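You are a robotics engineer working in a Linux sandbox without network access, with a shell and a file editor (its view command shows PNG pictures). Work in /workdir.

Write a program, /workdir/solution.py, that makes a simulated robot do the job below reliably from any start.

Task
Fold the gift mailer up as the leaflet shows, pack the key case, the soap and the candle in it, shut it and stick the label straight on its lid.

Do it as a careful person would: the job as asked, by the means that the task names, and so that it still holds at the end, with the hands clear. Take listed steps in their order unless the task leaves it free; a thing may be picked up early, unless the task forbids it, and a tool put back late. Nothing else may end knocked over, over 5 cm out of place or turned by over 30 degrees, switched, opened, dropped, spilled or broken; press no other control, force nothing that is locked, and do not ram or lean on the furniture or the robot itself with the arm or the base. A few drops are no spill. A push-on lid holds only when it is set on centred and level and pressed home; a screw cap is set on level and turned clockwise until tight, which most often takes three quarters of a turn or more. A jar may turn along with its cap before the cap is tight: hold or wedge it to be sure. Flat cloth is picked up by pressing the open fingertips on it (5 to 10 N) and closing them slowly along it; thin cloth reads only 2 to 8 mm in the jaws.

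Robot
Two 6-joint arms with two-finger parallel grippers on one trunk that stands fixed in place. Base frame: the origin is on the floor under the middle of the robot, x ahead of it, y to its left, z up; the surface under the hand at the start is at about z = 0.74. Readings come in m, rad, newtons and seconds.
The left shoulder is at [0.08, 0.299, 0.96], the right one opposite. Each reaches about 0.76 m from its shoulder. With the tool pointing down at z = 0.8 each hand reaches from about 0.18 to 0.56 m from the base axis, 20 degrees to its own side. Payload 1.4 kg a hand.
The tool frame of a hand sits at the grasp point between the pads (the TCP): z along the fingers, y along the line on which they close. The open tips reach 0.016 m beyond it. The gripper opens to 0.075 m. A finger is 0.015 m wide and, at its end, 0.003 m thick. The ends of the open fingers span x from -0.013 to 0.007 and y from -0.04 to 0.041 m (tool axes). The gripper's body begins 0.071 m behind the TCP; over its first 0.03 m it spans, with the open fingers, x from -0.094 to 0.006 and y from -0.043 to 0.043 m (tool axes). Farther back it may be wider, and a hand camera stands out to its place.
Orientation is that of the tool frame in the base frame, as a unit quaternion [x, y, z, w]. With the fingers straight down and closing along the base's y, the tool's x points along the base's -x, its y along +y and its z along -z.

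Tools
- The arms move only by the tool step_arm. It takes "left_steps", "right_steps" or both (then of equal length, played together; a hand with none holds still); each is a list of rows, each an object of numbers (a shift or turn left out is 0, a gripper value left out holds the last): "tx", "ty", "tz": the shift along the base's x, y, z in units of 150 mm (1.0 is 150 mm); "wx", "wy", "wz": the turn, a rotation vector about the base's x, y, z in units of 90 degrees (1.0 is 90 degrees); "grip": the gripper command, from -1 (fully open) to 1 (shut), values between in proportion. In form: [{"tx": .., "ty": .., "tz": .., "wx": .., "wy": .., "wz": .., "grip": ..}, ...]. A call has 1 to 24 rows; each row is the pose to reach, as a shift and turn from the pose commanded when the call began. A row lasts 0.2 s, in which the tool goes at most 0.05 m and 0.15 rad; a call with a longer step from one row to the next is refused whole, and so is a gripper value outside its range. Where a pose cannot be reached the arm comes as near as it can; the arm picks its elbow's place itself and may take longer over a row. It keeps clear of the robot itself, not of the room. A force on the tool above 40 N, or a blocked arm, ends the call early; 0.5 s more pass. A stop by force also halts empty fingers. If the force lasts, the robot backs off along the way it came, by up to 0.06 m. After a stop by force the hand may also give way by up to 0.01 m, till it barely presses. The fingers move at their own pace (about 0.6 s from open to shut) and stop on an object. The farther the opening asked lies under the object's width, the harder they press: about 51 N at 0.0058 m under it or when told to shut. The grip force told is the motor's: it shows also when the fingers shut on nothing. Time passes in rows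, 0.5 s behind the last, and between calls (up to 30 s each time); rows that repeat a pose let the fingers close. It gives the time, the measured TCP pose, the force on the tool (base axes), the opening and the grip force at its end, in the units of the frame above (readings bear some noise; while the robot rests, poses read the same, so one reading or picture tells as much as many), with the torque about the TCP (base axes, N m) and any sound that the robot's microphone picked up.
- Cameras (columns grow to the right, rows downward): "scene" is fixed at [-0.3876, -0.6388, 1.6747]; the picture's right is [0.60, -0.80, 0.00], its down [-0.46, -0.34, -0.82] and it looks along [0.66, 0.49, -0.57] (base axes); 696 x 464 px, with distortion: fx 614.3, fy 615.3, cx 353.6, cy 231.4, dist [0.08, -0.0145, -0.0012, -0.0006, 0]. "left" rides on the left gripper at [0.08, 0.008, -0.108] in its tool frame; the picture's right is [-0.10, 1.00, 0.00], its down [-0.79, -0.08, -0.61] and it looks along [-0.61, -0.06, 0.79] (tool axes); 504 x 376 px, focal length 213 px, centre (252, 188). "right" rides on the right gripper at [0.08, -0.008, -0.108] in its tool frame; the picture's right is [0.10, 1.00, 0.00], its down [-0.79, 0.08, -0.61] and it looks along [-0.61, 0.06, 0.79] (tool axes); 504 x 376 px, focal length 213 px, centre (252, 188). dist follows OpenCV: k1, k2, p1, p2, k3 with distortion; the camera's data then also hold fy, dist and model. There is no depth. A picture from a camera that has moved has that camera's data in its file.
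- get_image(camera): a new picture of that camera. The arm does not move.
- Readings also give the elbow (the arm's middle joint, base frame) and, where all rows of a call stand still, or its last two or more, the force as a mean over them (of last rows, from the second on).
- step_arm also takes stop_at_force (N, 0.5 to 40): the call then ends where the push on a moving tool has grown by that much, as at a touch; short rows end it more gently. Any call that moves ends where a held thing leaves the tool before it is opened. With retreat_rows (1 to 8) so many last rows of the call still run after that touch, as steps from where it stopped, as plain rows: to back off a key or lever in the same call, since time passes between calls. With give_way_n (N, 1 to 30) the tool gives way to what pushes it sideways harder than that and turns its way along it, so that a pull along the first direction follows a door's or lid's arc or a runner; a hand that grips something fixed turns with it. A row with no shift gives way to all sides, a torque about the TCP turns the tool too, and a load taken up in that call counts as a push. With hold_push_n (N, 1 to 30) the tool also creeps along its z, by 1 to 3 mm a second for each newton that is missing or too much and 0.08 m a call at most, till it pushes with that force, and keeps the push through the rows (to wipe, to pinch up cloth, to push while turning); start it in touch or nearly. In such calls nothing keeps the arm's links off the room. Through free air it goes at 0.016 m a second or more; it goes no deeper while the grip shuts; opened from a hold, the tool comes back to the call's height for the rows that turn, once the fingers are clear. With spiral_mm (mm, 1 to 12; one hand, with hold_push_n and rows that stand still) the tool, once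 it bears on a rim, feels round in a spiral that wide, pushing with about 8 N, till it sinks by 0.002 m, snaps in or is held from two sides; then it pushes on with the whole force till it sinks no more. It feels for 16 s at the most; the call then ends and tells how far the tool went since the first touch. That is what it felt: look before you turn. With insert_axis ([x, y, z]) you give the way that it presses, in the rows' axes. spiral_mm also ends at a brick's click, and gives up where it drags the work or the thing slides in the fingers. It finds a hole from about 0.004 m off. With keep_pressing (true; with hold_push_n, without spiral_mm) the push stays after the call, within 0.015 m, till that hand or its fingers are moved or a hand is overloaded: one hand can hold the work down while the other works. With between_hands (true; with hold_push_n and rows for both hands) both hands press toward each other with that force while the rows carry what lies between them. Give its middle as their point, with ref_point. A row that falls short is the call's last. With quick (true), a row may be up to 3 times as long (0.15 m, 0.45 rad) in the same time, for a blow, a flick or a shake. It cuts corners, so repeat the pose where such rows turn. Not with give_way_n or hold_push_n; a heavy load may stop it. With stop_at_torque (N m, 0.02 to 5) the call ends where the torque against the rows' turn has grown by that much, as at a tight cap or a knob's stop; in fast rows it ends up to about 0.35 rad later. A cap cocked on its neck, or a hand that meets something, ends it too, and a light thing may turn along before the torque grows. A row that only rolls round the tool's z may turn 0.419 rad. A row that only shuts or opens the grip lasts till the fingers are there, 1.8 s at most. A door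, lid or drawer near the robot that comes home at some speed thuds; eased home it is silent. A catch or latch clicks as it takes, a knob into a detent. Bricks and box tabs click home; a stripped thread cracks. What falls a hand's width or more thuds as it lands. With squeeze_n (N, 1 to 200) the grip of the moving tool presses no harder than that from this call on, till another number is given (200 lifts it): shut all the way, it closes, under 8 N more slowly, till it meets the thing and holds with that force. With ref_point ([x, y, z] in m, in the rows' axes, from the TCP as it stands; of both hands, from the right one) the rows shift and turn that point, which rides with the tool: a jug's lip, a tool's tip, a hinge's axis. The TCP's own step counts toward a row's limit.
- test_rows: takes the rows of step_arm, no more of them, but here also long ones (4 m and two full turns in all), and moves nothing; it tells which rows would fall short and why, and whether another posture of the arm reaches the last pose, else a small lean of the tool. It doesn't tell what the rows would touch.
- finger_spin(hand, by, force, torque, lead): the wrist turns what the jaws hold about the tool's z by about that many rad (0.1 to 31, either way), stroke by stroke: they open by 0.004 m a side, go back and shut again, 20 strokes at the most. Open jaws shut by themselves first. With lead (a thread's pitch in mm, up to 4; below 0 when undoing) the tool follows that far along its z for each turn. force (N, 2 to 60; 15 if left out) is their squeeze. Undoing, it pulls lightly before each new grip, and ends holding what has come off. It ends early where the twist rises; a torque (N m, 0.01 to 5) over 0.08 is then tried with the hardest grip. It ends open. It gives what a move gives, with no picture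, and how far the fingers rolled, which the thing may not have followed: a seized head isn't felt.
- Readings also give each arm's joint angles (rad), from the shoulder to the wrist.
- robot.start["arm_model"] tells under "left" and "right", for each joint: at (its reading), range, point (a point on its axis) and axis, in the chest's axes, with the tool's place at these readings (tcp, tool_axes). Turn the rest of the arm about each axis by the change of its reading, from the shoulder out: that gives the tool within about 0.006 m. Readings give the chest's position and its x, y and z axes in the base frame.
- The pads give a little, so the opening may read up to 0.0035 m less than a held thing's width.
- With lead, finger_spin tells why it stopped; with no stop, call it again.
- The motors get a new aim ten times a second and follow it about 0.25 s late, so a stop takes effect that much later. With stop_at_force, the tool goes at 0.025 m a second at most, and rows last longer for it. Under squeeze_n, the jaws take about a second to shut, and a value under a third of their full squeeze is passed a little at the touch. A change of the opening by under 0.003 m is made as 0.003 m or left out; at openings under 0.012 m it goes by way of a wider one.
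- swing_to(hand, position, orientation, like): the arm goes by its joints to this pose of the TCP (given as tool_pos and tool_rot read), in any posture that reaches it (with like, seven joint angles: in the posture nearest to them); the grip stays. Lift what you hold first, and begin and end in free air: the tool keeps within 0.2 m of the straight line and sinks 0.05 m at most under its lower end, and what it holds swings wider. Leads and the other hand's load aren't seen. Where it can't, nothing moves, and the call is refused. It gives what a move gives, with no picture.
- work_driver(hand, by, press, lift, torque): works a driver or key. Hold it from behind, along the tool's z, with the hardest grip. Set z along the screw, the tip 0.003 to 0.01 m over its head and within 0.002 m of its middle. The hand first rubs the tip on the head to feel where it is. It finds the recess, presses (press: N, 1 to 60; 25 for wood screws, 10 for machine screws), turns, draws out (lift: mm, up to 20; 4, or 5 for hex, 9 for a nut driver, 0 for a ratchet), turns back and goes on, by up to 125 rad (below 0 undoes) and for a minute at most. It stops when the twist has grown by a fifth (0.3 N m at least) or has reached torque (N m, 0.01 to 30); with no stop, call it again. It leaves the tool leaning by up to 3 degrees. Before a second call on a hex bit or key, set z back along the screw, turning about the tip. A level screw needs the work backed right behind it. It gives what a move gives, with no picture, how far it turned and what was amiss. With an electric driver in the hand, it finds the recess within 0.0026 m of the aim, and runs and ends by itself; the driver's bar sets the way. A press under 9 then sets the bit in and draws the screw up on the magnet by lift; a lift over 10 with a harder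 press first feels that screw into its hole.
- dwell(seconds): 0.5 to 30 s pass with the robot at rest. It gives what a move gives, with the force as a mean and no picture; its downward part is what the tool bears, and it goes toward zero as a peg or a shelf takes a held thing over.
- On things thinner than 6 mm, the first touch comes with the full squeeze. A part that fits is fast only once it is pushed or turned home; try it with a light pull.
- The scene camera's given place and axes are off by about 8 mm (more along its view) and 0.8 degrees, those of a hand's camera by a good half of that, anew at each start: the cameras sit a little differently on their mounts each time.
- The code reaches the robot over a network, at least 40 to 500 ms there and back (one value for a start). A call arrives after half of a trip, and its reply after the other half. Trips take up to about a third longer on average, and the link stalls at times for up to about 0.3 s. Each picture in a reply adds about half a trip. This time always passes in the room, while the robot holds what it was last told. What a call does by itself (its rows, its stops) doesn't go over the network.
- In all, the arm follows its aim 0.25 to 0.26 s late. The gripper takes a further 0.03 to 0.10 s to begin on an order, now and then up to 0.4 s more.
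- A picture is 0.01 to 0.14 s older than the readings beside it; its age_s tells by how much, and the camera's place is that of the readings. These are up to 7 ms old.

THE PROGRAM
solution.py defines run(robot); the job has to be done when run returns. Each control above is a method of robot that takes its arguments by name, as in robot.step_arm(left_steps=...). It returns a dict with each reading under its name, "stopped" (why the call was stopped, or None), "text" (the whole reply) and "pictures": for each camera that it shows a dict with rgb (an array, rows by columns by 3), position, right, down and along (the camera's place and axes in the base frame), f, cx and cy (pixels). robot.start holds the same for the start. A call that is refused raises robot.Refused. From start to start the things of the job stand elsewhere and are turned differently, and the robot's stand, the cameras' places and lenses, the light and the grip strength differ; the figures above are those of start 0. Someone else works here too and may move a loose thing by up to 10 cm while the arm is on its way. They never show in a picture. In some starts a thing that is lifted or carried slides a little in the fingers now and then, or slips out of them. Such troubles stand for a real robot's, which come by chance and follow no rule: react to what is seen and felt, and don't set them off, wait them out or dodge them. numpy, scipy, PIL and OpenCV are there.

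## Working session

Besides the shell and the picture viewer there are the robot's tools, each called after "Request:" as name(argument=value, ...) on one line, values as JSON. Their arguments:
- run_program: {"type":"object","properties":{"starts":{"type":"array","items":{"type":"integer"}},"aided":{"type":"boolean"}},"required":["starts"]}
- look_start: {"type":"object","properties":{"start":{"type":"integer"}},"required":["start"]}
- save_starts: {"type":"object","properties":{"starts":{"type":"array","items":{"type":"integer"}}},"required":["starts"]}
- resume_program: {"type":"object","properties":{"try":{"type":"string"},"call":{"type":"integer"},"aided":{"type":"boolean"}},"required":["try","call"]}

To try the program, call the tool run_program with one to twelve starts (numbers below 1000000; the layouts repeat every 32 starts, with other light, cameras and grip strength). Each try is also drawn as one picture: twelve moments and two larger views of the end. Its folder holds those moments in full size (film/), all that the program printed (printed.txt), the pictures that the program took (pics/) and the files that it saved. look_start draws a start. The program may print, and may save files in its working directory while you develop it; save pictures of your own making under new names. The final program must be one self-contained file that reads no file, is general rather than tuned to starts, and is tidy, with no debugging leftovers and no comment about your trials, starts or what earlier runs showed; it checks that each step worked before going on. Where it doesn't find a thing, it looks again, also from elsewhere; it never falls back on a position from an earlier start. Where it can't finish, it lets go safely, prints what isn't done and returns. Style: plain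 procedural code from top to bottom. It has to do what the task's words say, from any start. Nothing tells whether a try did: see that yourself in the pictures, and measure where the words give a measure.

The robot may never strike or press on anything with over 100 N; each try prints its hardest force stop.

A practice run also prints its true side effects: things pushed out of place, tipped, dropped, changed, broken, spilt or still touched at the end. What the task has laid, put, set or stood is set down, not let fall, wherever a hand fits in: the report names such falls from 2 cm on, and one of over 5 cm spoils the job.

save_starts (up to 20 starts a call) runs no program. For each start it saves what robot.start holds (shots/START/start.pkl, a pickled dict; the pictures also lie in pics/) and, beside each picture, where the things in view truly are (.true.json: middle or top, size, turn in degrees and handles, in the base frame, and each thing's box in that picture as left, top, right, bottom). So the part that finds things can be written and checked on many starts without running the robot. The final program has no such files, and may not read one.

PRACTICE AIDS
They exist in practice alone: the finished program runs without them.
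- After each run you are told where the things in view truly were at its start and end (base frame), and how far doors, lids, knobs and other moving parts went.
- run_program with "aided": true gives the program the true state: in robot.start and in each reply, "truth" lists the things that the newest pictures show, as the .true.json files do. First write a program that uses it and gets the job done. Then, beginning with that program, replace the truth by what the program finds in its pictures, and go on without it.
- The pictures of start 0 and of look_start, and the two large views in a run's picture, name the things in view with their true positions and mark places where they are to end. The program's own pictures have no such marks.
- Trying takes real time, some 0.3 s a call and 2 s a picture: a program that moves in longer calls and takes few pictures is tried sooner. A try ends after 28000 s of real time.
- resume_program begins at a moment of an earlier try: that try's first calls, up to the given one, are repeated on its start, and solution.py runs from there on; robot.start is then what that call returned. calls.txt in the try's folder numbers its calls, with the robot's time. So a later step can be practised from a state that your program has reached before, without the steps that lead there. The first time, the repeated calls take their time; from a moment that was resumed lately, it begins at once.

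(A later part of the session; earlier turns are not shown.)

```bash
cd /workdir && cat src/d.py
```

```text
# ---------------------------------------------------------------- finding the blank

def pointing(at, toward, lean, spin):
    """A hand with its tips at a place in the room, pointing down but for a lean toward an azimuth."""
    sn, cs = sincos(toward)
    R = rot([sn, -cs, 0], lean) @ rot(EZ, spin) @ frame(-EZ, -EX)
    return pose(np.array(at) - R @ TIP, R)


def parked(s):
    return pointing([0.22, -0.45 * s, 0.98], 0, 0, -20 * s)


def expect_flat(spread=0.3):
    for name in CREASES:
        expect_bend(name, 0, spread)


def fit_blank(pic):
    start, share = match_blank([pic], box()[:2, 3], 0.06, yaw_of(box()) + np.arange(-10, 11, 2))
    return share > 0.1 and fit_box(pic, start) > 0


def find_blank(*sources):
    """Look at the flat blank, wherever it may have got to.  True if it lies where it was believed to."""
    before, pics = box(), [picture(source) for source in sources]
    expect_box(match_blank(pics, before[:2, 3], 0.15, yaw_of(before) + np.arange(-120, 121, 3))[0], 5, 2)
    expect_flat()
    if not any([fit_box(pic) for pic in pics]):
        raise Trouble("the blank is not to be seen")
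    return (np.array(distance(before, box())) < (0.012, 0.06)).all()


def leaflet_foot(pics):
    """How far ahead the wood of the table gives way to the white of the leaflet."""
    xs, votes = np.arange(0.84, 0.55, -0.004), 0
    for pic in pics:
        r, g, b = np.log(cv2.GaussianBlur(pic["rgb"].astype(np.float32), (0, 0), 1) + 4).transpose(2, 0, 1)
        wood = (r - b > 0.25) & (r - g > 0.05) & (r - g < 0.4)
        warmth, light = (r - b) / np.median((r - b)[wood]), (r > np.median(r[wood]) - 0.5) & (r - b > -0.2)
        votes += np.nansum(top_view(pic, light * np.where(warmth < 0.6, 1.0, -1.0), xs, np.arange(-0.15, 0.08, 0.005), TABLE), 1)
    return xs[np.cumsum(votes).argmax()]


def table_edge(pic):
    """How far ahead the table begins: its top is lighter than the floor under it."""
    xs, light = np.arange(0.15, 0.36, 0.002), np.log(cv2.GaussianBlur(pic["rgb"][..., 1].astype(np.float32), (0, 0), 0.7) + 4)
    seen = top_view(pic, light, xs, np.arange(0.2, 0.65, 0.004), TABLE)
    return xs[np.argmax(abs(np.ma.median(np.ma.masked_invalid(seen[4:] - seen[:-4]), 1)))] + 0.012


def survey():
    """Find the blank, the leaflet and the table's edge, and learn the errors of both arms by looking at the blank from several sides."""
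    pics = {s: [prepare(s, state["now"]["pictures"][word], state["now"])] for s, word in NAME.items()}
    move({s: [parked(s)] for s in NAME})
    views = [picture("scene")]
    for s in NAME:
        for x, y, z, toward, lean, spin in ((0.4, 0.06, 0.89, 30, 15, 30), (0.38, 0.05, 0.82, 90, 35, -20), (0.4, 0.03, 0.83, 40, 25, 100)):
            go(s, pointing((x, 0.02 - s * y, z), s * toward, lean, s * spin))
            pics[s].append(picture(s))
        go(s, parked(s))
        if not fit_mount(s, pics[s]):
            print(f"The {NAME[s]} camera's mount could not be checked.")
        views += pics[s][1:]
    expect_box(match_blank(views, (0.42, 0.03), 0.25, np.arange(0, 360, 4))[0], 20, 2.5)
    expect_flat()
    fits = [fit_blank(pic) for pic in views]
    if not any(fits[1:4]) or not any(fits[4:]):
        raise Trouble("the blank is not to be seen")
    state["leaflet"], state["edge"] = leaflet_foot(views[1:]), table_edge(picture(LEFT))
    print(sum(fits), "leaflet %.3f edge %.3f" % (state["leaflet"], state["edge"]), end=" "); align(); tell("survey")  #D


# ---------------------------------------------------------------- turning the blank on the table

# Here places on the table and on the blank are complex numbers, and a blank's pose is its middle and its heading.
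# One fingertip pins the blank at a pivot, while another pushes it round by a place on its rim, which has an inward normal.
PIVOTS = np.array([-85j, 0, 80j, 160j, 240j] + [x * s + y * 1j for s in NAME for x, y in (
    (65, 0), (130, 0), (200, 0), (105, -80), (105, 85), (105, 175))]) / 1000
PUSHED, INWARD = np.array([((x * s + y * 1j) / 1000, nx * s + ny * 1j) for s in NAME for x, y, nx, ny in (
    (198, -47, 0, 1), (198, 47, 0, -1), (155, -52, 0, 1), (155, 52, 0, -1), (132, -85, -1, 0), (132, 85, -1, 0), (60, -120, 0, 1),
    (129, 157, -0.79, 0.61), (137, 180, -1, 0), (115, 201, -0.33, -0.94), (72, 245, -1, 0), (35, 283, 0, -1))]).T
CORNERS = RIM[RIM[:, 5] > 0][::6, :2] @ (1, 1j)
COLUMN = 0.09


def spot(T):
    return T[0, 3] + 1j * T[1, 3]


def heading(T):
    return np.exp(1j * np.radians(yaw_of(T)))


def feeder_edge():
    """How far to the left the label feeder reaches."""
    return apply(state["label"], [(-0.06, -0.033, 0), (-0.06, 0.097, 0), (0.06, -0.033, 0)])[:, 1].max()


def feeder_gap(places):
    """How far places are from the label feeder."""
    F = state["label"] @ offset(0, 26, 0)
    local = (places - spot(F)) / heading(F)
    return np.hypot(np.maximum(0, abs(local.real) - 0.06), np.maximum(0, abs(local.imag) - 0.071))


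def free_room(middle, facing):
    """How far a blank in these poses stays from the feeder, the leaflet, the gifts and the robot, and its middle from the table's edge."""
    rim = middle[..., None] + facing[..., None] * CORNERS
    gaps = np.min([feeder_gap(rim), state["leaflet"] - rim.real, GIFT_SIDE - rim.imag, abs(rim) - COLUMN], (0, -1))
    return np.minimum(gaps, (middle + 0.06j * facing).real - state["edge"] - 0.045)


def finger_lean(s, tips, stance, way, z=0):
    """The direction from a shoulder to its fingertips, and the lean (degrees) with which they reach there and trail along a way.

    The stance is the turn of the hand's camera away from the side of its shoulder.
    """
    out = tips - (0.06 - 0.3j * s)
    reach, out = abs(out) + max(0, z - 50) / 2500 - 0.035 * abs(stance.imag), out / abs(out)
    return out, out * (np.interp(reach, (0.45, 0.59), (0, 29)) + 14j * stance.imag - 10 * np.maximum(0, (way / out).real)) - 6 * way


def footprint(s, tips, stance, way):
    """Places under a hand's camera, body, wrist and arm, and the room that it has to work on the table there."""
    out, lean = (v[..., None] for v in finger_lean(s, tips, stance, way))
    places = (tips[..., None] + out * (-0.08 * stance, 0.075 * stance, 0.045 * stance, -0.08, -0.19, -0.3)
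              - lean * np.radians((0.124, 0.058, 0.18, 0.2, 0.1, 0)))
    return places, np.min([0.58 - abs(tips - (0.06 - 0.3j * s)), tips.real - state["edge"] - 0.005, 0.12 - tips.imag * s,
                           places[..., :3].real.min(-1) - 0.205, feeder_gap(places[..., :2]).min(-1) - 0.055], 0)


def strokes(middle, facing, spare):
    """Each push that is possible with so much room to spare, as hand, stance, pivot, place on the rim, normal, angle,
    and the pose that it gives."""
    found, least = [], min(0.018 + spare, free_room(np.array(middle), np.array(facing)) - 0.001)
    for sense in (1, -1):
        angles = sense * np.radians(np.arange(0, 101, 5))
        turn, pivots = np.exp(1j * angles), (middle + facing * PIVOTS)[:, None]
        middles = pivots + turn * (middle - pivots)
        lever = PUSHED - PIVOTS[:, None]
        free = free_room(middles, facing * turn) > least
        p, c = np.nonzero(((1j * sense * lever / INWARD).real > 0.55 * abs(lever)) & (abs(lever) > 0.14)
                          & ~np.isin(PUSHED, state["slipped"][-3:]) & free[:, :3].all(1)[:, None])
        tips = pivots[p] + turn * facing * (lever[p, c] - 0.01 * INWARD[c])[:, None]
        ways = turn * facing * INWARD[c][:, None]
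        for s in NAME:
            (pin, pin_room), out = footprint(-s, pivots[p], 1, 0), finger_lean(s, tips, 1, 0)[0]
            for stance in (1, 1j, -1j):
                pusher, room = footprint(s, tips, stance, ways)
                room = np.minimum(np.minimum(room, pin_room), abs(pusher[..., None] - pin[..., None, :]).min((-1, -2)) - 0.148)
                # The sloping side of a fingertip would ride up on the card, and far out it cannot trail in a push away from the shoulder.
                grips = ((ways / out / stance).real < 0.3) & ((ways / out).real < np.interp(abs(tips - spot(pose(foot(s)))), (0.37, 0.45), (1.1, 0.4)))
                i, k = np.nonzero(np.logical_and.accumulate(free[p] & grips & (room > spare), 1)[:, 2:])
                found.append([s + 0 * i, stance + 0 * i, PIVOTS[p[i]], PUSHED[c[i]], INWARD[c[i]], angles[k + 2],
                              middles[p[i], k + 2], facing * turn[k + 2]])
    return np.hstack(found).T


def off_goal(middle, facing, margin):
    """How far a blank is from the poses in which its left flap can be taken, in about the number of pushes that it needs."""
    flap = middle + facing * (-0.22 + 0.022j)
    ahead = np.max([abs(middle.real - 0.36) - 0.065, abs(flap.real - 0.405) - 0.075, state["edge"] + 0.025 - flap.real], 0)
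    aside = np.maximum(abs(middle.imag) - 0.125, abs(middle - spot(pose(foot(RIGHT)))) - 0.535)
    return sum(np.maximum(0, miss + margin) for miss in ((abs(np.angle(1j * facing, True)) - 15) / 70, ahead / 0.15, aside / 0.15))


def next_stroke(spare=0.01):
    """The first push of a short series that brings the blank to its goal, if need be with less room to spare."""
    queue, seen = [(0, 0, 0, spot(box()), heading(box()), None)], set()
    while queue and len(seen) < 5000:
        _, _, count, middle, facing, first = heapq.heappop(queue)
        options = strokes(middle, facing, spare if count else spare - 0.01)
        middles, facings = options[:, 6:].T
        left = off_goal(middles, facings, 0.1)
        if (left == 0).any():
            return first if count else options[np.argmin(100 * left + off_goal(middles, facings, 0.2) + 0.02 * abs(options[:, 5]))]
        for i in np.argsort(left):
            cell = round(middles[i].real / 0.02), round(middles[i].imag / 0.04), round(np.angle(facings[i]) / 0.17)
            if cell not in seen:
                seen.add(cell)
                heapq.heappush(queue, (count + 1.6 * left[i], len(seen), count + 1, middles[i], facings[i], first if count else options[i]))
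    if spare < 0:
        raise Trouble("there is no room to turn the blank")
    return next_stroke(spare - 0.008)


def fingertip(s, place, z, stance=1, way=0):
    out, lean = finger_lean(s, place, stance, way, z)
    return pointing((place.real, place.imag, TABLE + z / 1000), np.angle(lean, True), abs(lean), np.angle(out * stance, True))


def push_round(s, stance, pivot, pushed, inward, angle):
    """Make one push.  False if the blank did not follow it."""
    def pin(z):
        return fingertip(-s, spot(box()) + heading(box()) * pivot, z)

    def pusher(z, share=0, gap=0):
        turn = np.exp(1j * share * (angle + 0.03 * np.sign(angle)))
        place = spot(box()) + heading(box()) * (pivot + turn * (pushed - gap * inward - pivot))
        return fingertip(s, place, z, stance, heading(box()) * turn * inward)
    travel(s, pusher(110, 0, 0.012), pusher(60, 0, 0.012), jaws=0)
    travel(-s, pin(110), pin(60), jaws=0)
    if not find_blank("scene", s, -s):
        overlook()
        return True
    move({-s: [pin(12), pin(-3)], s: [pusher(12, 0, 0.012), pusher(0, 0, 0.012)]}, step=12)
    go(s, *[pusher(0, share) for share in np.linspace(0, 1, 2 + int(abs(angle) / 0.15))], step=4, hold_push_n=1)
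    print("lag%.0f" % (1000 * np.linalg.norm(tip(where(s)) - tip(pusher(0, 1)))), end=" ")  #D
    expected = about(1000 * tip(pin(0)), EZ, np.degrees(angle)) @ box()
    expect_box(expected, 10, 5)
    lift_apart()
    overlook()
    print("miss %.0f %.0f" % (1000 * distance(expected, box())[0], np.sign(angle) * wrap(yaw_of(box()) - yaw_of(expected))))  #D
    return abs(wrap(yaw_of(box()) - yaw_of(expected))) < 0.6 * abs(np.degrees(angle))


def lift_apart():
    """Lift both hands from where they have got to, and away from each other."""
    above = {s: offset(0, -20 * s, 70) @ where(s) for s in NAME}
    move({s: [offset(0, -2 * s, 10) @ where(s), above[s]] for s in NAME}, step=15)
    for s in NAME:
        resync(s, above[s])


def overlook():
    move({s: [raised(aimed(s), max(0, 120 - 1000 * (tip(aimed(s))[2] - TABLE))), fingertip(s, 0.43 - 0.27j * s, 190)] for s in NAME})
    find_blank("scene", LEFT, RIGHT)
    print("is %.2f %.2f %.0f" % (*box()[:2, 3], yaw_of(box())), end=" ")  #D


def turn_blank():
    """Bring the blank to lie in front of the robot, with its lid away from it."""
    overlook()
    for _ in range(20):
        if off_goal(spot(box()), heading(box()), 0) == 0:
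            return
        s, stance, pivot, pushed, inward, angle, *_ = next_stroke()
        print("LR"[int(s.real > 0)], round(np.angle(stance, True)), "%.0f,%.0f" % (1000 * pushed.real, 1000 * pushed.imag), round(np.degrees(angle.real)), end=": ")  #D
        try:
            if push_round(int(s.real), stance, pivot, pushed, inward, angle.real):
                continue
        except Trouble as trouble:
            print(f"A push was given up: {trouble}.")
            lift_apart()
            overlook()
        state["slipped"].append(pushed)
    raise Trouble("the blank could not be turned")


# ---------------------------------------------------------------- folding

def away(s):
    return on_table(min(box()[0, 3], 0.39), box()[1, 3], -90) @ hand(s, (230, -20, 200), -90, 10, -10)


def holding(s, name):
    """The hand's pose in the flat coordinates of the panel that it holds."""
    return inv(panel(name)) @ where(s)


def expect_held(s, name, grip, mm, deg, lying=False, **angles):
    for crease, (angle, spread) in angles.items():
        expect_bend(crease.replace("_", " "), angle, spread)
    expect_box(where(s) @ inv(grip) @ inv(panel_poses(bends())[name]), mm, deg, lying)
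    in_jaws(s, name)


def card_in(s):
    return 1.2 < opening(s) < 4.5


def take_flap(s):
    """Pin the blank, flick the end of a side flap up with a fingertip, get under it and grip it.  True if that worked."""
    def pin(z):
        return box() @ hand(-s, (0, 18, z), -60, 20, -15)

    def edge(x, z, tilt=22, lean=0):
        return box() @ hand(s, (x, 22, z), -90, lean, -tilt, (1, -12, 16))
    move({-s: [(pin(40), 0)], s: [(edge(240, 60), 24)]})
    if not find_blank("scene", -s, s):
        return False
    go(-s, pin(-1), step=10)
    look(s)
    go(s, edge(237, 12), edge(237, 0), step=10)
    go(s, edge(221, 0), step=1, hold_push_n=1)
    go(s, edge(221, 7), edge(239, 7), edge(237, 0), step=3)
    go(s, edge(222, 0), step=1, hold_push_n=1)
    go(s, edge(221, 20), edge(216, 32, 45, 10), edge(203, 38, 56, 20), step=4)
    resync(s, edge(203, 38, 56, 20))
    go(s, (box() @ hand(s, (200.5, 22, 38.8), -90, 20, -56), 0))
    set_jaws(s, 0)
    print("flap", opening(s), end=" ")  #D
    go(-s, pin(30), pin(130))
    return card_in(s)


WALL_GRIP = hand(RIGHT, (50, -99.5, 1.4), 0, 42, 90)


def hand_over():
    """Tip the blank up by its left flap, and take its front wall with the right hand.  True if that worked."""
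    flap_grip, flat = hand(LEFT, (208, 22, 1.4), -90, 20, -90), on_table(min(0.37, state["leaflet"] - 0.31), 0.04, -75)
    B = flat @ about((55, 283, 0), -EX, 45) @ about((55, 0, 0), EY, 10)
    travel(RIGHT, parked(RIGHT))
    go(LEFT, between(box(), flat, 0.6) @ inv(box()) @ aimed(LEFT), B @ flap_grip, step=20)
    if not card_in(LEFT):
        return False
    expect_flat(2)
    expect_held(LEFT, "left inner", flap_grip, 8, 4, left_outer=(0, 5), left_top=(0, 4), left_inner=(0, 4))
    travel(RIGHT, *[backed(B @ WALL_GRIP @ offset(0, 15, 0), mm) for mm in (90, 55)], jaws=75)
    for _ in range(3):
        look("scene", RIGHT)
        tell("lifted")  #D
        G = panel("front") @ WALL_GRIP
        go(RIGHT, backed(G, 45), G)
        settle(RIGHT, G)
        set_jaws(RIGHT, 0)
        print("wall", opening(RIGHT), end=" ")  #D
        if card_in(RIGHT):
            A = aimed(LEFT)
            set_jaws(LEFT, 30)
            go(LEFT, backed(A, 50))
            expect_flat(2)
            expect_held(RIGHT, "front", WALL_GRIP, 4, 3, left_outer=(0, 5), left_top=(0, 4), left_inner=(0, 4))
            look("scene", LEFT)
            tell("handed")  #D
            return card_in(RIGHT)
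        set_jaws(RIGHT, 75)
        go(RIGHT, backed(G, 55))
        expect_box(box(), 12, 5, False)
    raise Trouble("the front wall could not be gripped")


def take_blank():
    for _ in range(6):
        turn_blank()
        if take_flap(LEFT) and hand_over():
            return
        for s in NAME:
            set_jaws(s, 24)
            go(s, backed(aimed(s), 30))
        expect_box(box(), 20, 10)
    raise Trouble("the blank could not be picked up")


def crease_back_wall():
    """With the front wall in one hand and a wing of the lid in the other, shut the blank like a book."""
    grip, wing_grip = holding(RIGHT, "front"), hand(LEFT, (85, 182, 1.3), -90, -22, -90)
    B = raised(on_table(0.41, -0.01, -55.5), 211) @ about((0, 0, 0), EY, 19) @ about((0, 0, 0), -EX, 19)
    travel(LEFT, parked(LEFT), jaws=60)
    go(RIGHT, B @ WALL_GRIP)
    expect_held(RIGHT, "front", grip, 3, 1.5, front=(0, 3), back=(0, 2), lid=(0, 2))
    travel(LEFT, backed(B @ wing_grip, 85), backed(B @ wing_grip, 70))
    look("scene")
    tell("book")  #D
    for _ in range(3):
        G = panel("left wing") @ wing_grip
        go(LEFT, backed(G, 65), G)
        settle(LEFT, G)
        set_jaws(LEFT, 0)
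        print("wing", opening(LEFT), end=" ")  #D
        if card_in(LEFT):
            break
        set_jaws(LEFT, 75)
        go(LEFT, backed(G, 70))
        expect_held(RIGHT, "front", grip, 8, 4)
        look("scene", LEFT)
    else:
        raise Trouble("the lid's wing could not be gripped")
    grip, G = holding(RIGHT, "front"), holding(LEFT, "left wing")

    def shut(deg, beyond=0, lid=0):
        return where(RIGHT) @ inv(grip) @ bend("back", deg) @ bend("lid", lid) @ offset(0, 0, beyond) @ G
    go(LEFT, *[shut(deg, 10) for deg in range(22, 133, 22)], step=12)
    farther = offset(65, 27, 22)
    move({s: [farther @ aimed(s)] for s in NAME}, step=12)
    ajar = {LEFT: [shut(145, 0, -15)], RIGHT: [aimed(RIGHT)]}
    go(LEFT, shut(150, 10), shut(168, 10), step=12)
    for _ in range(3):
        go(RIGHT, pose(tip(where(LEFT)) - tip(shut(168, 10))) @ aimed(RIGHT))
    ang("front", "back", "lid")  #D
    wait(14)
    move(ajar, step=12)
    move({s: [inv(farther) @ aimed(s)] for s in NAME}, step=12)
    go(LEFT, shut(125, 0, -35), shut(110, 0, -48), shut(100, 0, -20), step=12)
    set_jaws(LEFT, 50)
    go(LEFT, backed(aimed(LEFT), 75))
    expect_held(RIGHT, "front", grip, 3, 2, front=(0, 5), back=(86, 6), lid=(-14, 6), left_wing=(0, 3),
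                left_back_ear=(-30, 12), right_back_ear=(-30, 12))
    look("scene", RIGHT)
    tell("creased")  #D
    travel(LEFT, parked(LEFT))


def lay_down(B):
    """Set the blank down by its front wall, which bends that wall upright."""
    grip = state["grip"] = holding(RIGHT, "front")

    def at(pitch, front, z=0):
        return raised(B, z) @ about((0, 51.5, 0), -EX, pitch) @ bend("front", front) @ grip
    go(RIGHT, at(50, 0, 60))
    go(RIGHT, at(50, 0, 5), at(35, 25), at(20, 55), at(0, 90, 9), step=12, turn=5)
    feel_down(RIGHT, 18)
    expect_held(RIGHT, "front", grip, 6, 3, True, front=(87, 3), back=(bends()["back"], 4))
    travel(LEFT, away(LEFT))
    look("scene", LEFT)
    tell("laid")  #D
```

```bash
cd /workdir && cat src/e.py src/f.py
```

```text
def shifted(T, x, y, z):
    """A pose moved by so many mm along the mailer's axes."""
    return pose(box()[:3, :3] @ (x, y, z) / 1000) @ T


def front_grip(s):
    return hand(s, (50, -51.5, 49), 0, 42, 0)


def expect_standing(s, mm=4, deg=2):
    """The mailer lies on the table, with its front wall in this hand."""
    expect_held(s, "front", state["grip"], mm, deg, True)


def inspect(s):
    """Look at the mailer from its side.  Gives the hand's picture."""
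    travel(s, away(s))
    look("scene")
    pic = picture(s)
    fit_box(pic)
    return pic


def nudge_back_wall(s):
    """Push the standing lid forward from behind, so that the back wall comes to rest as upright as its crease lets it."""
    def at(x, y, z):
        return box() @ hand(s, (x, y - bends()["lid"], z), -160, -33, -20)
    go(s, at(175, 45, 110), at(175, 128, 118), at(108, 128, 118), at(108, 75, 125))
    go(s, at(108, 44, 125), at(108, 68, 125), step=8)
    go(s, at(175, 65, 150))


def fold_ear(s, e, loose):
    """Push the front (e = -1) or back (e = 1) ear round until it lies on its wall, from where it springs back to a right angle."""
    B = box()

    def push(deg, r=None, up=0):
        (sn, cs), r = sincos(deg), r or 35 + (e > 0) * np.interp(deg, (-10, 40, 80, 110), (0, 6, 5, 0))
        x, y, edge = 85 + r * cs + 3 * sn, e * (51.5 - r * sn + 3 * cs), (4, 0, 15)
        if e < 0:
            return B @ hand(s, (x, y, 37 + up), -160, *(np.interp(deg, (80, 150), v) for v in ((-36, -41), (-26, 7))), edge)
        # The back wall gives way: start low on its ear, and follow the wall as it leans back.
        at = x, y, np.interp(deg, (20, 80), (15, 35)) + up
        first, last = hand(s, at, -90, -4, -50, edge), hand(s, at, -160, -22, np.interp(deg, (100, 170), (-48, -53)), edge)
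        wall = about((0, 51.5, 0), -EX, np.interp(deg, (60, 170), (2, 22 if loose else 7)))
        return B @ wall @ between(first, last, np.clip((deg - 20) / 80, 0, 1))
    travel(s, push(5, 85, 45 if e < 0 else 25), jaws=0)
    go(s, push(-20, 72, 5), push(-32 - 8 * e, 52), *[push(deg) for deg in range(-20 - 10 * (e + 1), 181, 20)], step=10)
    ang(NAME[s] + (" back ear" if e > 0 else " front ear"))  #D
    wait(2)
    go(s, *[push(deg, 35) for deg in (150, 120, 100)], shifted(push(100, 35), 70 * s, 0, 15), step=15)


def ear_stands(pic, name):
    """Whether the brown cut edge on top of an ear shows between teal faces, at about a right angle to its wall."""
    rim = RIM[(RIM_PANEL == list(PANELS).index(name)) & (abs(RIM[:, :2]) > (0.095, 0.103)).all(1)]
    ridges = []
    for deg in range(84, 126, 2):
        T = panel(PANELS[name][0]) @ bend(name, deg)
        uv, normals = across(pic, camera(pic), apply(T, np.c_[rim[:, :2], np.full(len(rim), CARD / 2)]), rim[:, 2:4] @ T[:3, :2].T)
        before, edge, beyond = (sample(pic["teal"], uv + k * normals, 0) for k in (-2.5, 0, 2.5))
        ridges.append(np.mean(np.minimum(before, beyond) - edge))
    print("%.0f@%d" % (100 * max(ridges), 84 + 2 * np.argmax(ridges)), end=" ")  #D
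    return max(ridges) > 0.025


def fold_ears(s, loose):
    """Fold both ears of a side in.  The back wall is loose until the first side is finished."""
    ears = {-1: NAME[s] + " front ear", 1: NAME[s] + " back ear"}
    unfolded = list(ears)
    for _ in range(4):
        for e in unfolded:
            fold_ear(s, e, loose)
            expect_bend(ears[e], 96, 3)
        if loose:
            nudge_back_wall(s)
            expect_bend("back", 88, 6)
        expect_standing(-s)
        pic = inspect(s)
        unfolded = [e for e in ears if not ear_stands(pic, ears[e])]
        tell("ears")  #D
        if not unfolded and bends()["back"] > 82:
            return
    raise Trouble(f"the {NAME[s]} ears do not stand in" if unfolded else "the back wall does not stand upright")


def press_top(s, middle):
    """Press the inner edge of a double wall's top down, which seats its tab fully and wedges the ears."""
    T = box() @ hand(s, (middle - 2, -5, 77), -90, 35)
    travel(s, raised(T, 22))
    go(s, (raised(T, 18), 0), T)
    settle(s, T)
    feel_down(s, 18, 12)
    go(s, raised(T, 25))


def wall_stands(pic, s):
    """Whether the table shows right beside a side wall, where that would hang if it had sprung open."""
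    points = apply(box(), [(s * x, y, 0.045) for x in (0.118, 0.123, 0.128) for y in (-0.03, -0.015, 0, 0.015, 0.03)])
    return np.mean(sample(pic["teal"], project(pic, camera(pic), points), 0) > 0.12) < 0.4


def roll_side(s, loose):
    """Raise a side flap, roll it over the ears between the open fingers, pinch it and press its tab home."""
    B, word = box(), NAME[s]

    def jaws(x, z, tilt, lean, gap, y=-2):
        return B @ hand(s, (x, y, z), -90, lean, -tilt, (1, -gap / 2, 16)), gap

    def lifted(y, z, front):
        return B @ offset(0, y, z) @ bend("front", front if loose else max(min(front, 89), 86)) @ state["grip"]
    # The mailer is lifted level, lest its lid drag a loose back wall over backward.
    move({s: [jaws(275, 170, 30, 15, 0), jaws(275, 150, 35, 15, 0, 20), jaws(265, 85, 45, 15, 0, 45)],
          -s: [lifted(30, 4, 65), lifted(50, 12, 43), lifted(60, 110, 40)]})
    go(s, jaws(203, 82, 48, 15, 0, 45), step=20)
    move({s: [jaws(200, 40, 50, 22, 0, 40), jaws(192, 56, 50, 26, 0, 22), jaws(184, 72, 50, 30, 0)],
          -s: [lifted(50, 12, 43), lifted(30, 4, 65), lifted(0, 4, 93)]}, step=10, turn=3)
    settle(-s, lifted(0, 4, 93))
    feel_down(-s, 9)
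    go(s, jaws(150, 92, 50, 30, 0), jaws(160, 55, 50, 32, 55), step=12)
    go(s, jaws(140, 42, 50, 35, 60), jaws(115, 44, 50, 35, 60), jaws(91, 50, 50, 35, 60), step=8)
    ang(word + " outer", word + " top", word + " inner", "front", "back")  #D
    go(s, jaws(91, 48, 35, 40, 60), jaws(91, 48, 5, 40, 60), step=10, turn=4)
    state["heard"] = ""
    go(s, jaws(90, 42, 0, 42, 45, 5), jaws(90, 32, 0, 40, 40, 15), jaws(90, 22, 0, 36, 32, 22), step=5)
    go(s, *[jaws(90, 17, 0, 35, gap, 22) for gap in (28, 24, 20, 16, 13)], step=2)
    for squeeze in (7, 7.9, 7.9, 12):
        # Only a light pinch lets the fingers drag the inner wall down past the ears.
        go(s, jaws(85, 17, 0, 35, 0, 22), squeeze_n=squeeze)
        print("P%.1f/%.0f" % (opening(s), state["now"][word + "_grip_force"]), end="")  #D
        middle = abs(1000 * apply(inv(B), tip(where(s)))[0])
        for z in range(13, -12, -3):
            if "click" in state["heard"] or force(s)[2] > 18 or opening(s) > 10.5:
                break
            go(s, jaws(85, z, 0, 35, 0, 22), step=2)
        ang(word + " top", "front", "back"); print("%.0fN" % force(s)[2], end=" ")  #D
        if "click" in state["heard"]:
            break
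        if opening(s) > 10.5:
            set_jaws(s, 0, squeeze_n=25)
        go(s, jaws(92, 17, 0, 35, 14, 22), squeeze_n=200)
    go(s, jaws(101, 18, -6, 35, 28, 22), squeeze_n=200)
    feel_down(s, 24, 15)
    ang(word + " top"); print("%.0fN" % force(s)[2], end=" ")  #D
    go(s, jaws(99, 22, 0, 35, 28, 22), jaws(99, 90, 0, 45, 28, 0))
    if "click" not in state["heard"]:
        press_top(s, middle)
        ang(word + " top")  #D


def fold_side(s, loose):
    fold_ears(s, loose)
    for _ in range(4):
        roll_side(s, loose)
        for part, deg, spread in (("outer", 89.7, 0.4), ("top", 90, 1), ("inner", 90, 1), ("front ear", 90, 1), ("back ear", 90, 1)):
            expect_bend(f"{NAME[s]} {part}", deg, spread)
        expect_standing(-s)
        if wall_stands(inspect(s), s) and "click" in state["heard"]:
            tell("rolled")  #D
            return
        tell("OPEN")  #D
        for part, deg, spread in (("outer", 45, 15), ("top", 40, 15), ("inner", 60, 15)):
            expect_bend(f"{NAME[s]} {part}", deg, spread)
        expect_standing(-s)
        inspect(s)
        if loose:
            nudge_back_wall(s)
    raise Trouble(f"the {NAME[s]} wall springs open")


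def take_front(s):
    for _ in range(3):
        G = panel("front") @ inv(bend("front", 90)) @ front_grip(s)
        travel(s, raised(backed(G, 60), 110), backed(G, 60), jaws=26)
        go(s, backed(G, 35), G)
        settle(s, G)
        set_jaws(s, 0)
        if card_in(s):
            in_jaws(s, "front")
            state["grip"] = holding(s, "front")
            return
        let_go(s)
        travel(s, away(s))
        find_box("scene", s)
    raise Trouble("the front wall could not be gripped")


def let_go(s):
    set_jaws(s, 22)
    go(s, backed(aimed(s), 45), raised(backed(aimed(s), 60), 130))


def change_hands(s, B):
    """Take the front wall over with this hand, and move the mailer to B."""
    take_front(s)
    let_go(-s)
    travel(-s, parked(-s))
    slide(s, B)


def slide(s, B):
    H = B @ inv(box()) @ aimed(s)
    go(s, raised(aimed(s), 3), raised(H, 3), H, step=15, turn=4)
    expect_standing(s)
    inspect(-s)
    tell("slid")  #D


def fold_box():
    take_blank()
    crease_back_wall()
    y = max(-0.02, feeder_edge() + 0.255)
    lay_down(on_table(0.387, y, -92 + 70 * y))
    mark("laid")  #D
    fold_side(LEFT, True)
    mark("rolled")  #D
    change_hands(LEFT, on_table(0.38, max(0.04, feeder_edge() + 0.325), -86))
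    fold_side(RIGHT, False)
    mark("rolled2")  #D


# ---------------------------------------------------------------- shutting

def standing_lid():
    """The mailer's frame, tipped with the lid so that the lid stands upright in it."""
    return panel("lid") @ inv(panel_poses({"back": 90})["lid"])


def wing_jaws(s, L, x, y, gap, z=126):
    """The hand beside the lid, with the tip of its front finger at x, y."""
    return L @ hand(s, (x, y, z), 180, -55, 0, (1, -gap / 2 - 1, 16)), gap


def fold_wing(s):
    """Push a wing forward and round with the front finger, then pinch it flat on the lid."""
    for _ in range(3):
        L = standing_lid()

        def push(deg):
            # The lid gives way: start low and far out on the wing.
            (sn, cs), r = sincos(deg), np.interp(deg, (0, 45, 80, 115), (49, 55, 51, 42))
            return wing_jaws(s, L, 77.5 + r * cs + 4 * sn, 51.5 - r * sn + 4 * cs, 58, np.interp(deg, (70, 130), (114, 126)))
        travel(s, wing_jaws(s, L, 180, 78, 58, 170)[0], jaws=58)
        go(s, wing_jaws(s, L, 160, 78, 58, 138), wing_jaws(s, L, 126, 78, 58, 114), wing_jaws(s, L, 126, 64, 58, 114))
        go(s, *map(push, (0, 20, 40, 60, 80, 105, 130)), step=8)
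        go(s, wing_jaws(s, L, 48, 43, 10), step=4)
        go(s, wing_jaws(s, L, 48, 48, 0), squeeze_n=25)
        ang(NAME[s] + " wing", "lid", "back"); print(opening(s), end=" ")  #D
        if 3.8 < opening(s) < 9:
            return
        leave_wing(s)
        expect_bend(NAME[s] + " wing", 30, 15)
        expect_bend("lid", bends()["lid"] + 4, 6)
        expect_box(box(), 5, 3)
        inspect(s)
    raise Trouble(f"the {NAME[s]} wing could not be folded")


def leave_wing(s):
    L = standing_lid()
    go(s, wing_jaws(s, L, 48, 20, 45), wing_jaws(s, L, 90, 5, 60), wing_jaws(s, L, 150, 20, 60, 145), step=12, squeeze_n=200)
    expect_bend(NAME[s] + " wing", 100, 5)


def lid_point(lid, tuck, name, flat_y):
    """A place (mm) on the outside of the lid or its flap, half way along them, when they are bent so."""
    return 1000 * apply(panel_poses({"back": bends()["back"], "lid": lid, "tuck": tuck})[name], (0, flat_y / 1000, -0.001))


def shut_lid(s):
    """Bend the flap over with the front finger, take lid and flap between the fingertips and steer the flap in."""
    B, held, lid0 = box(), where(-s), bends()["lid"]

    def vee(lid, tuck=120, wide=0):
        front, pitch = lid_point(lid, tuck, "tuck", 267), max(0, 0.6 * (lid - 30))
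        gap = wide + 44 / sincos(lid - pitch)[1]
        return B @ about(front, EX, pitch) @ hand(s, front + (5, 0, 2), 0, 30, 0, (1, gap / 2, 16)), gap

    def press(lid):
        return B @ hand(s, lid_point(lid, 0, "lid", 175) + (5, 0, 2), 0, 30, 0, (1, -38, 16)), 75
    set_jaws(-s, 0, squeeze_n=200)
    go(s, shifted(aimed(s), 30 * s, 0, 50))
    travel(s, shifted(vee(lid0, 0, 20)[0], 150 * s, 28, 5), jaws=64)
    go(s, shifted(vee(lid0, 0, 20)[0], 0, 28, 0), vee(lid0, 0, 20))
    for tuck, yields in ((15, 3), (30, 5), (45, 6), (60, 6), (75, 5), (90, 4), (105, 2), (120, 0)):
        steer({s: vee(lid0 + yields, tuck, 20), -s: (held, 0)})
    steer({s: vee(lid0), -s: (held, 0)})
    ang("back", "lid", "tuck")  #D
    leave_wing(-s)
    stop = B @ hand(-s, (35, 53, 25), -90, -8, -50, (6, 0, 16))
    travel(-s, shifted(stop, -110 * s, 25, 70), jaws=0)
    go(-s, shifted(stop, -50 * s, 25, 15), shifted(stop, 0, 20, 0), stop)
    for lid in (10, 20, 30, 40, 48, 55, 60, 64):
        steer({s: vee(lid, min(120, 174 - lid))})
        if lid in (40, 55, 64): ang("lid", "tuck", "left wing", "right wing")  #D
        if np.linalg.norm(force(s)) > 25:
            raise Trouble("the lid jams")
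    for lid in (62, 72, 82, 92, 97):
        go(s, press(lid), step=5, turn=4)
        if lid in (62, 97): ang("lid", "tuck")  #D
        if np.linalg.norm(force(s)) > 22:
            break
    wait(5)
    go(s, raised(aimed(s), 70))
    go(-s, shifted(stop, 0, 20, 0), shifted(stop, -50 * s, 25, 15), shifted(stop, -90 * s, 25, 110))


def shut_box():
    find_box("scene", RIGHT)
    take_front(LEFT)
    y = max(0.02, feeder_edge() + 0.25)
    slide(LEFT, on_table(max(0.34, state["edge"] + 0.04), y, -90 + 130 * y))
    fold_wing(RIGHT)
    let_go(LEFT)
    expect_box(box(), 6, 4)
    expect_bend("lid", bends()["lid"], 4)
    expect_bend("right wing", 172, 1)
    in_jaws(RIGHT, "lid")
    inspect(LEFT)
    tell("pinched")  #D
    fold_wing(LEFT)
    wait(8)
    leave_wing(LEFT)
    mark("wings")  #D
    shut_lid(LEFT)
    for name, deg, spread in (("front", 89.5, 0.5), ("back", 90.5, 0.7), ("lid", 90.5, 0.7), ("tuck", 90, 1), ("left wing", 103, 1), ("right wing", 103, 1)):
        expect_bend(name, deg, spread)
    move({s: [(away(s), 75)] for s in NAME})
    if find_box(LEFT, RIGHT) < 0.65:
        raise Trouble("the lid is not shut")
    if not all(wall_stands(picture(s), s) for s in NAME):
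        raise Trouble("a side wall has sprung open")
    tell("shut"); mark("shut")  #D
```

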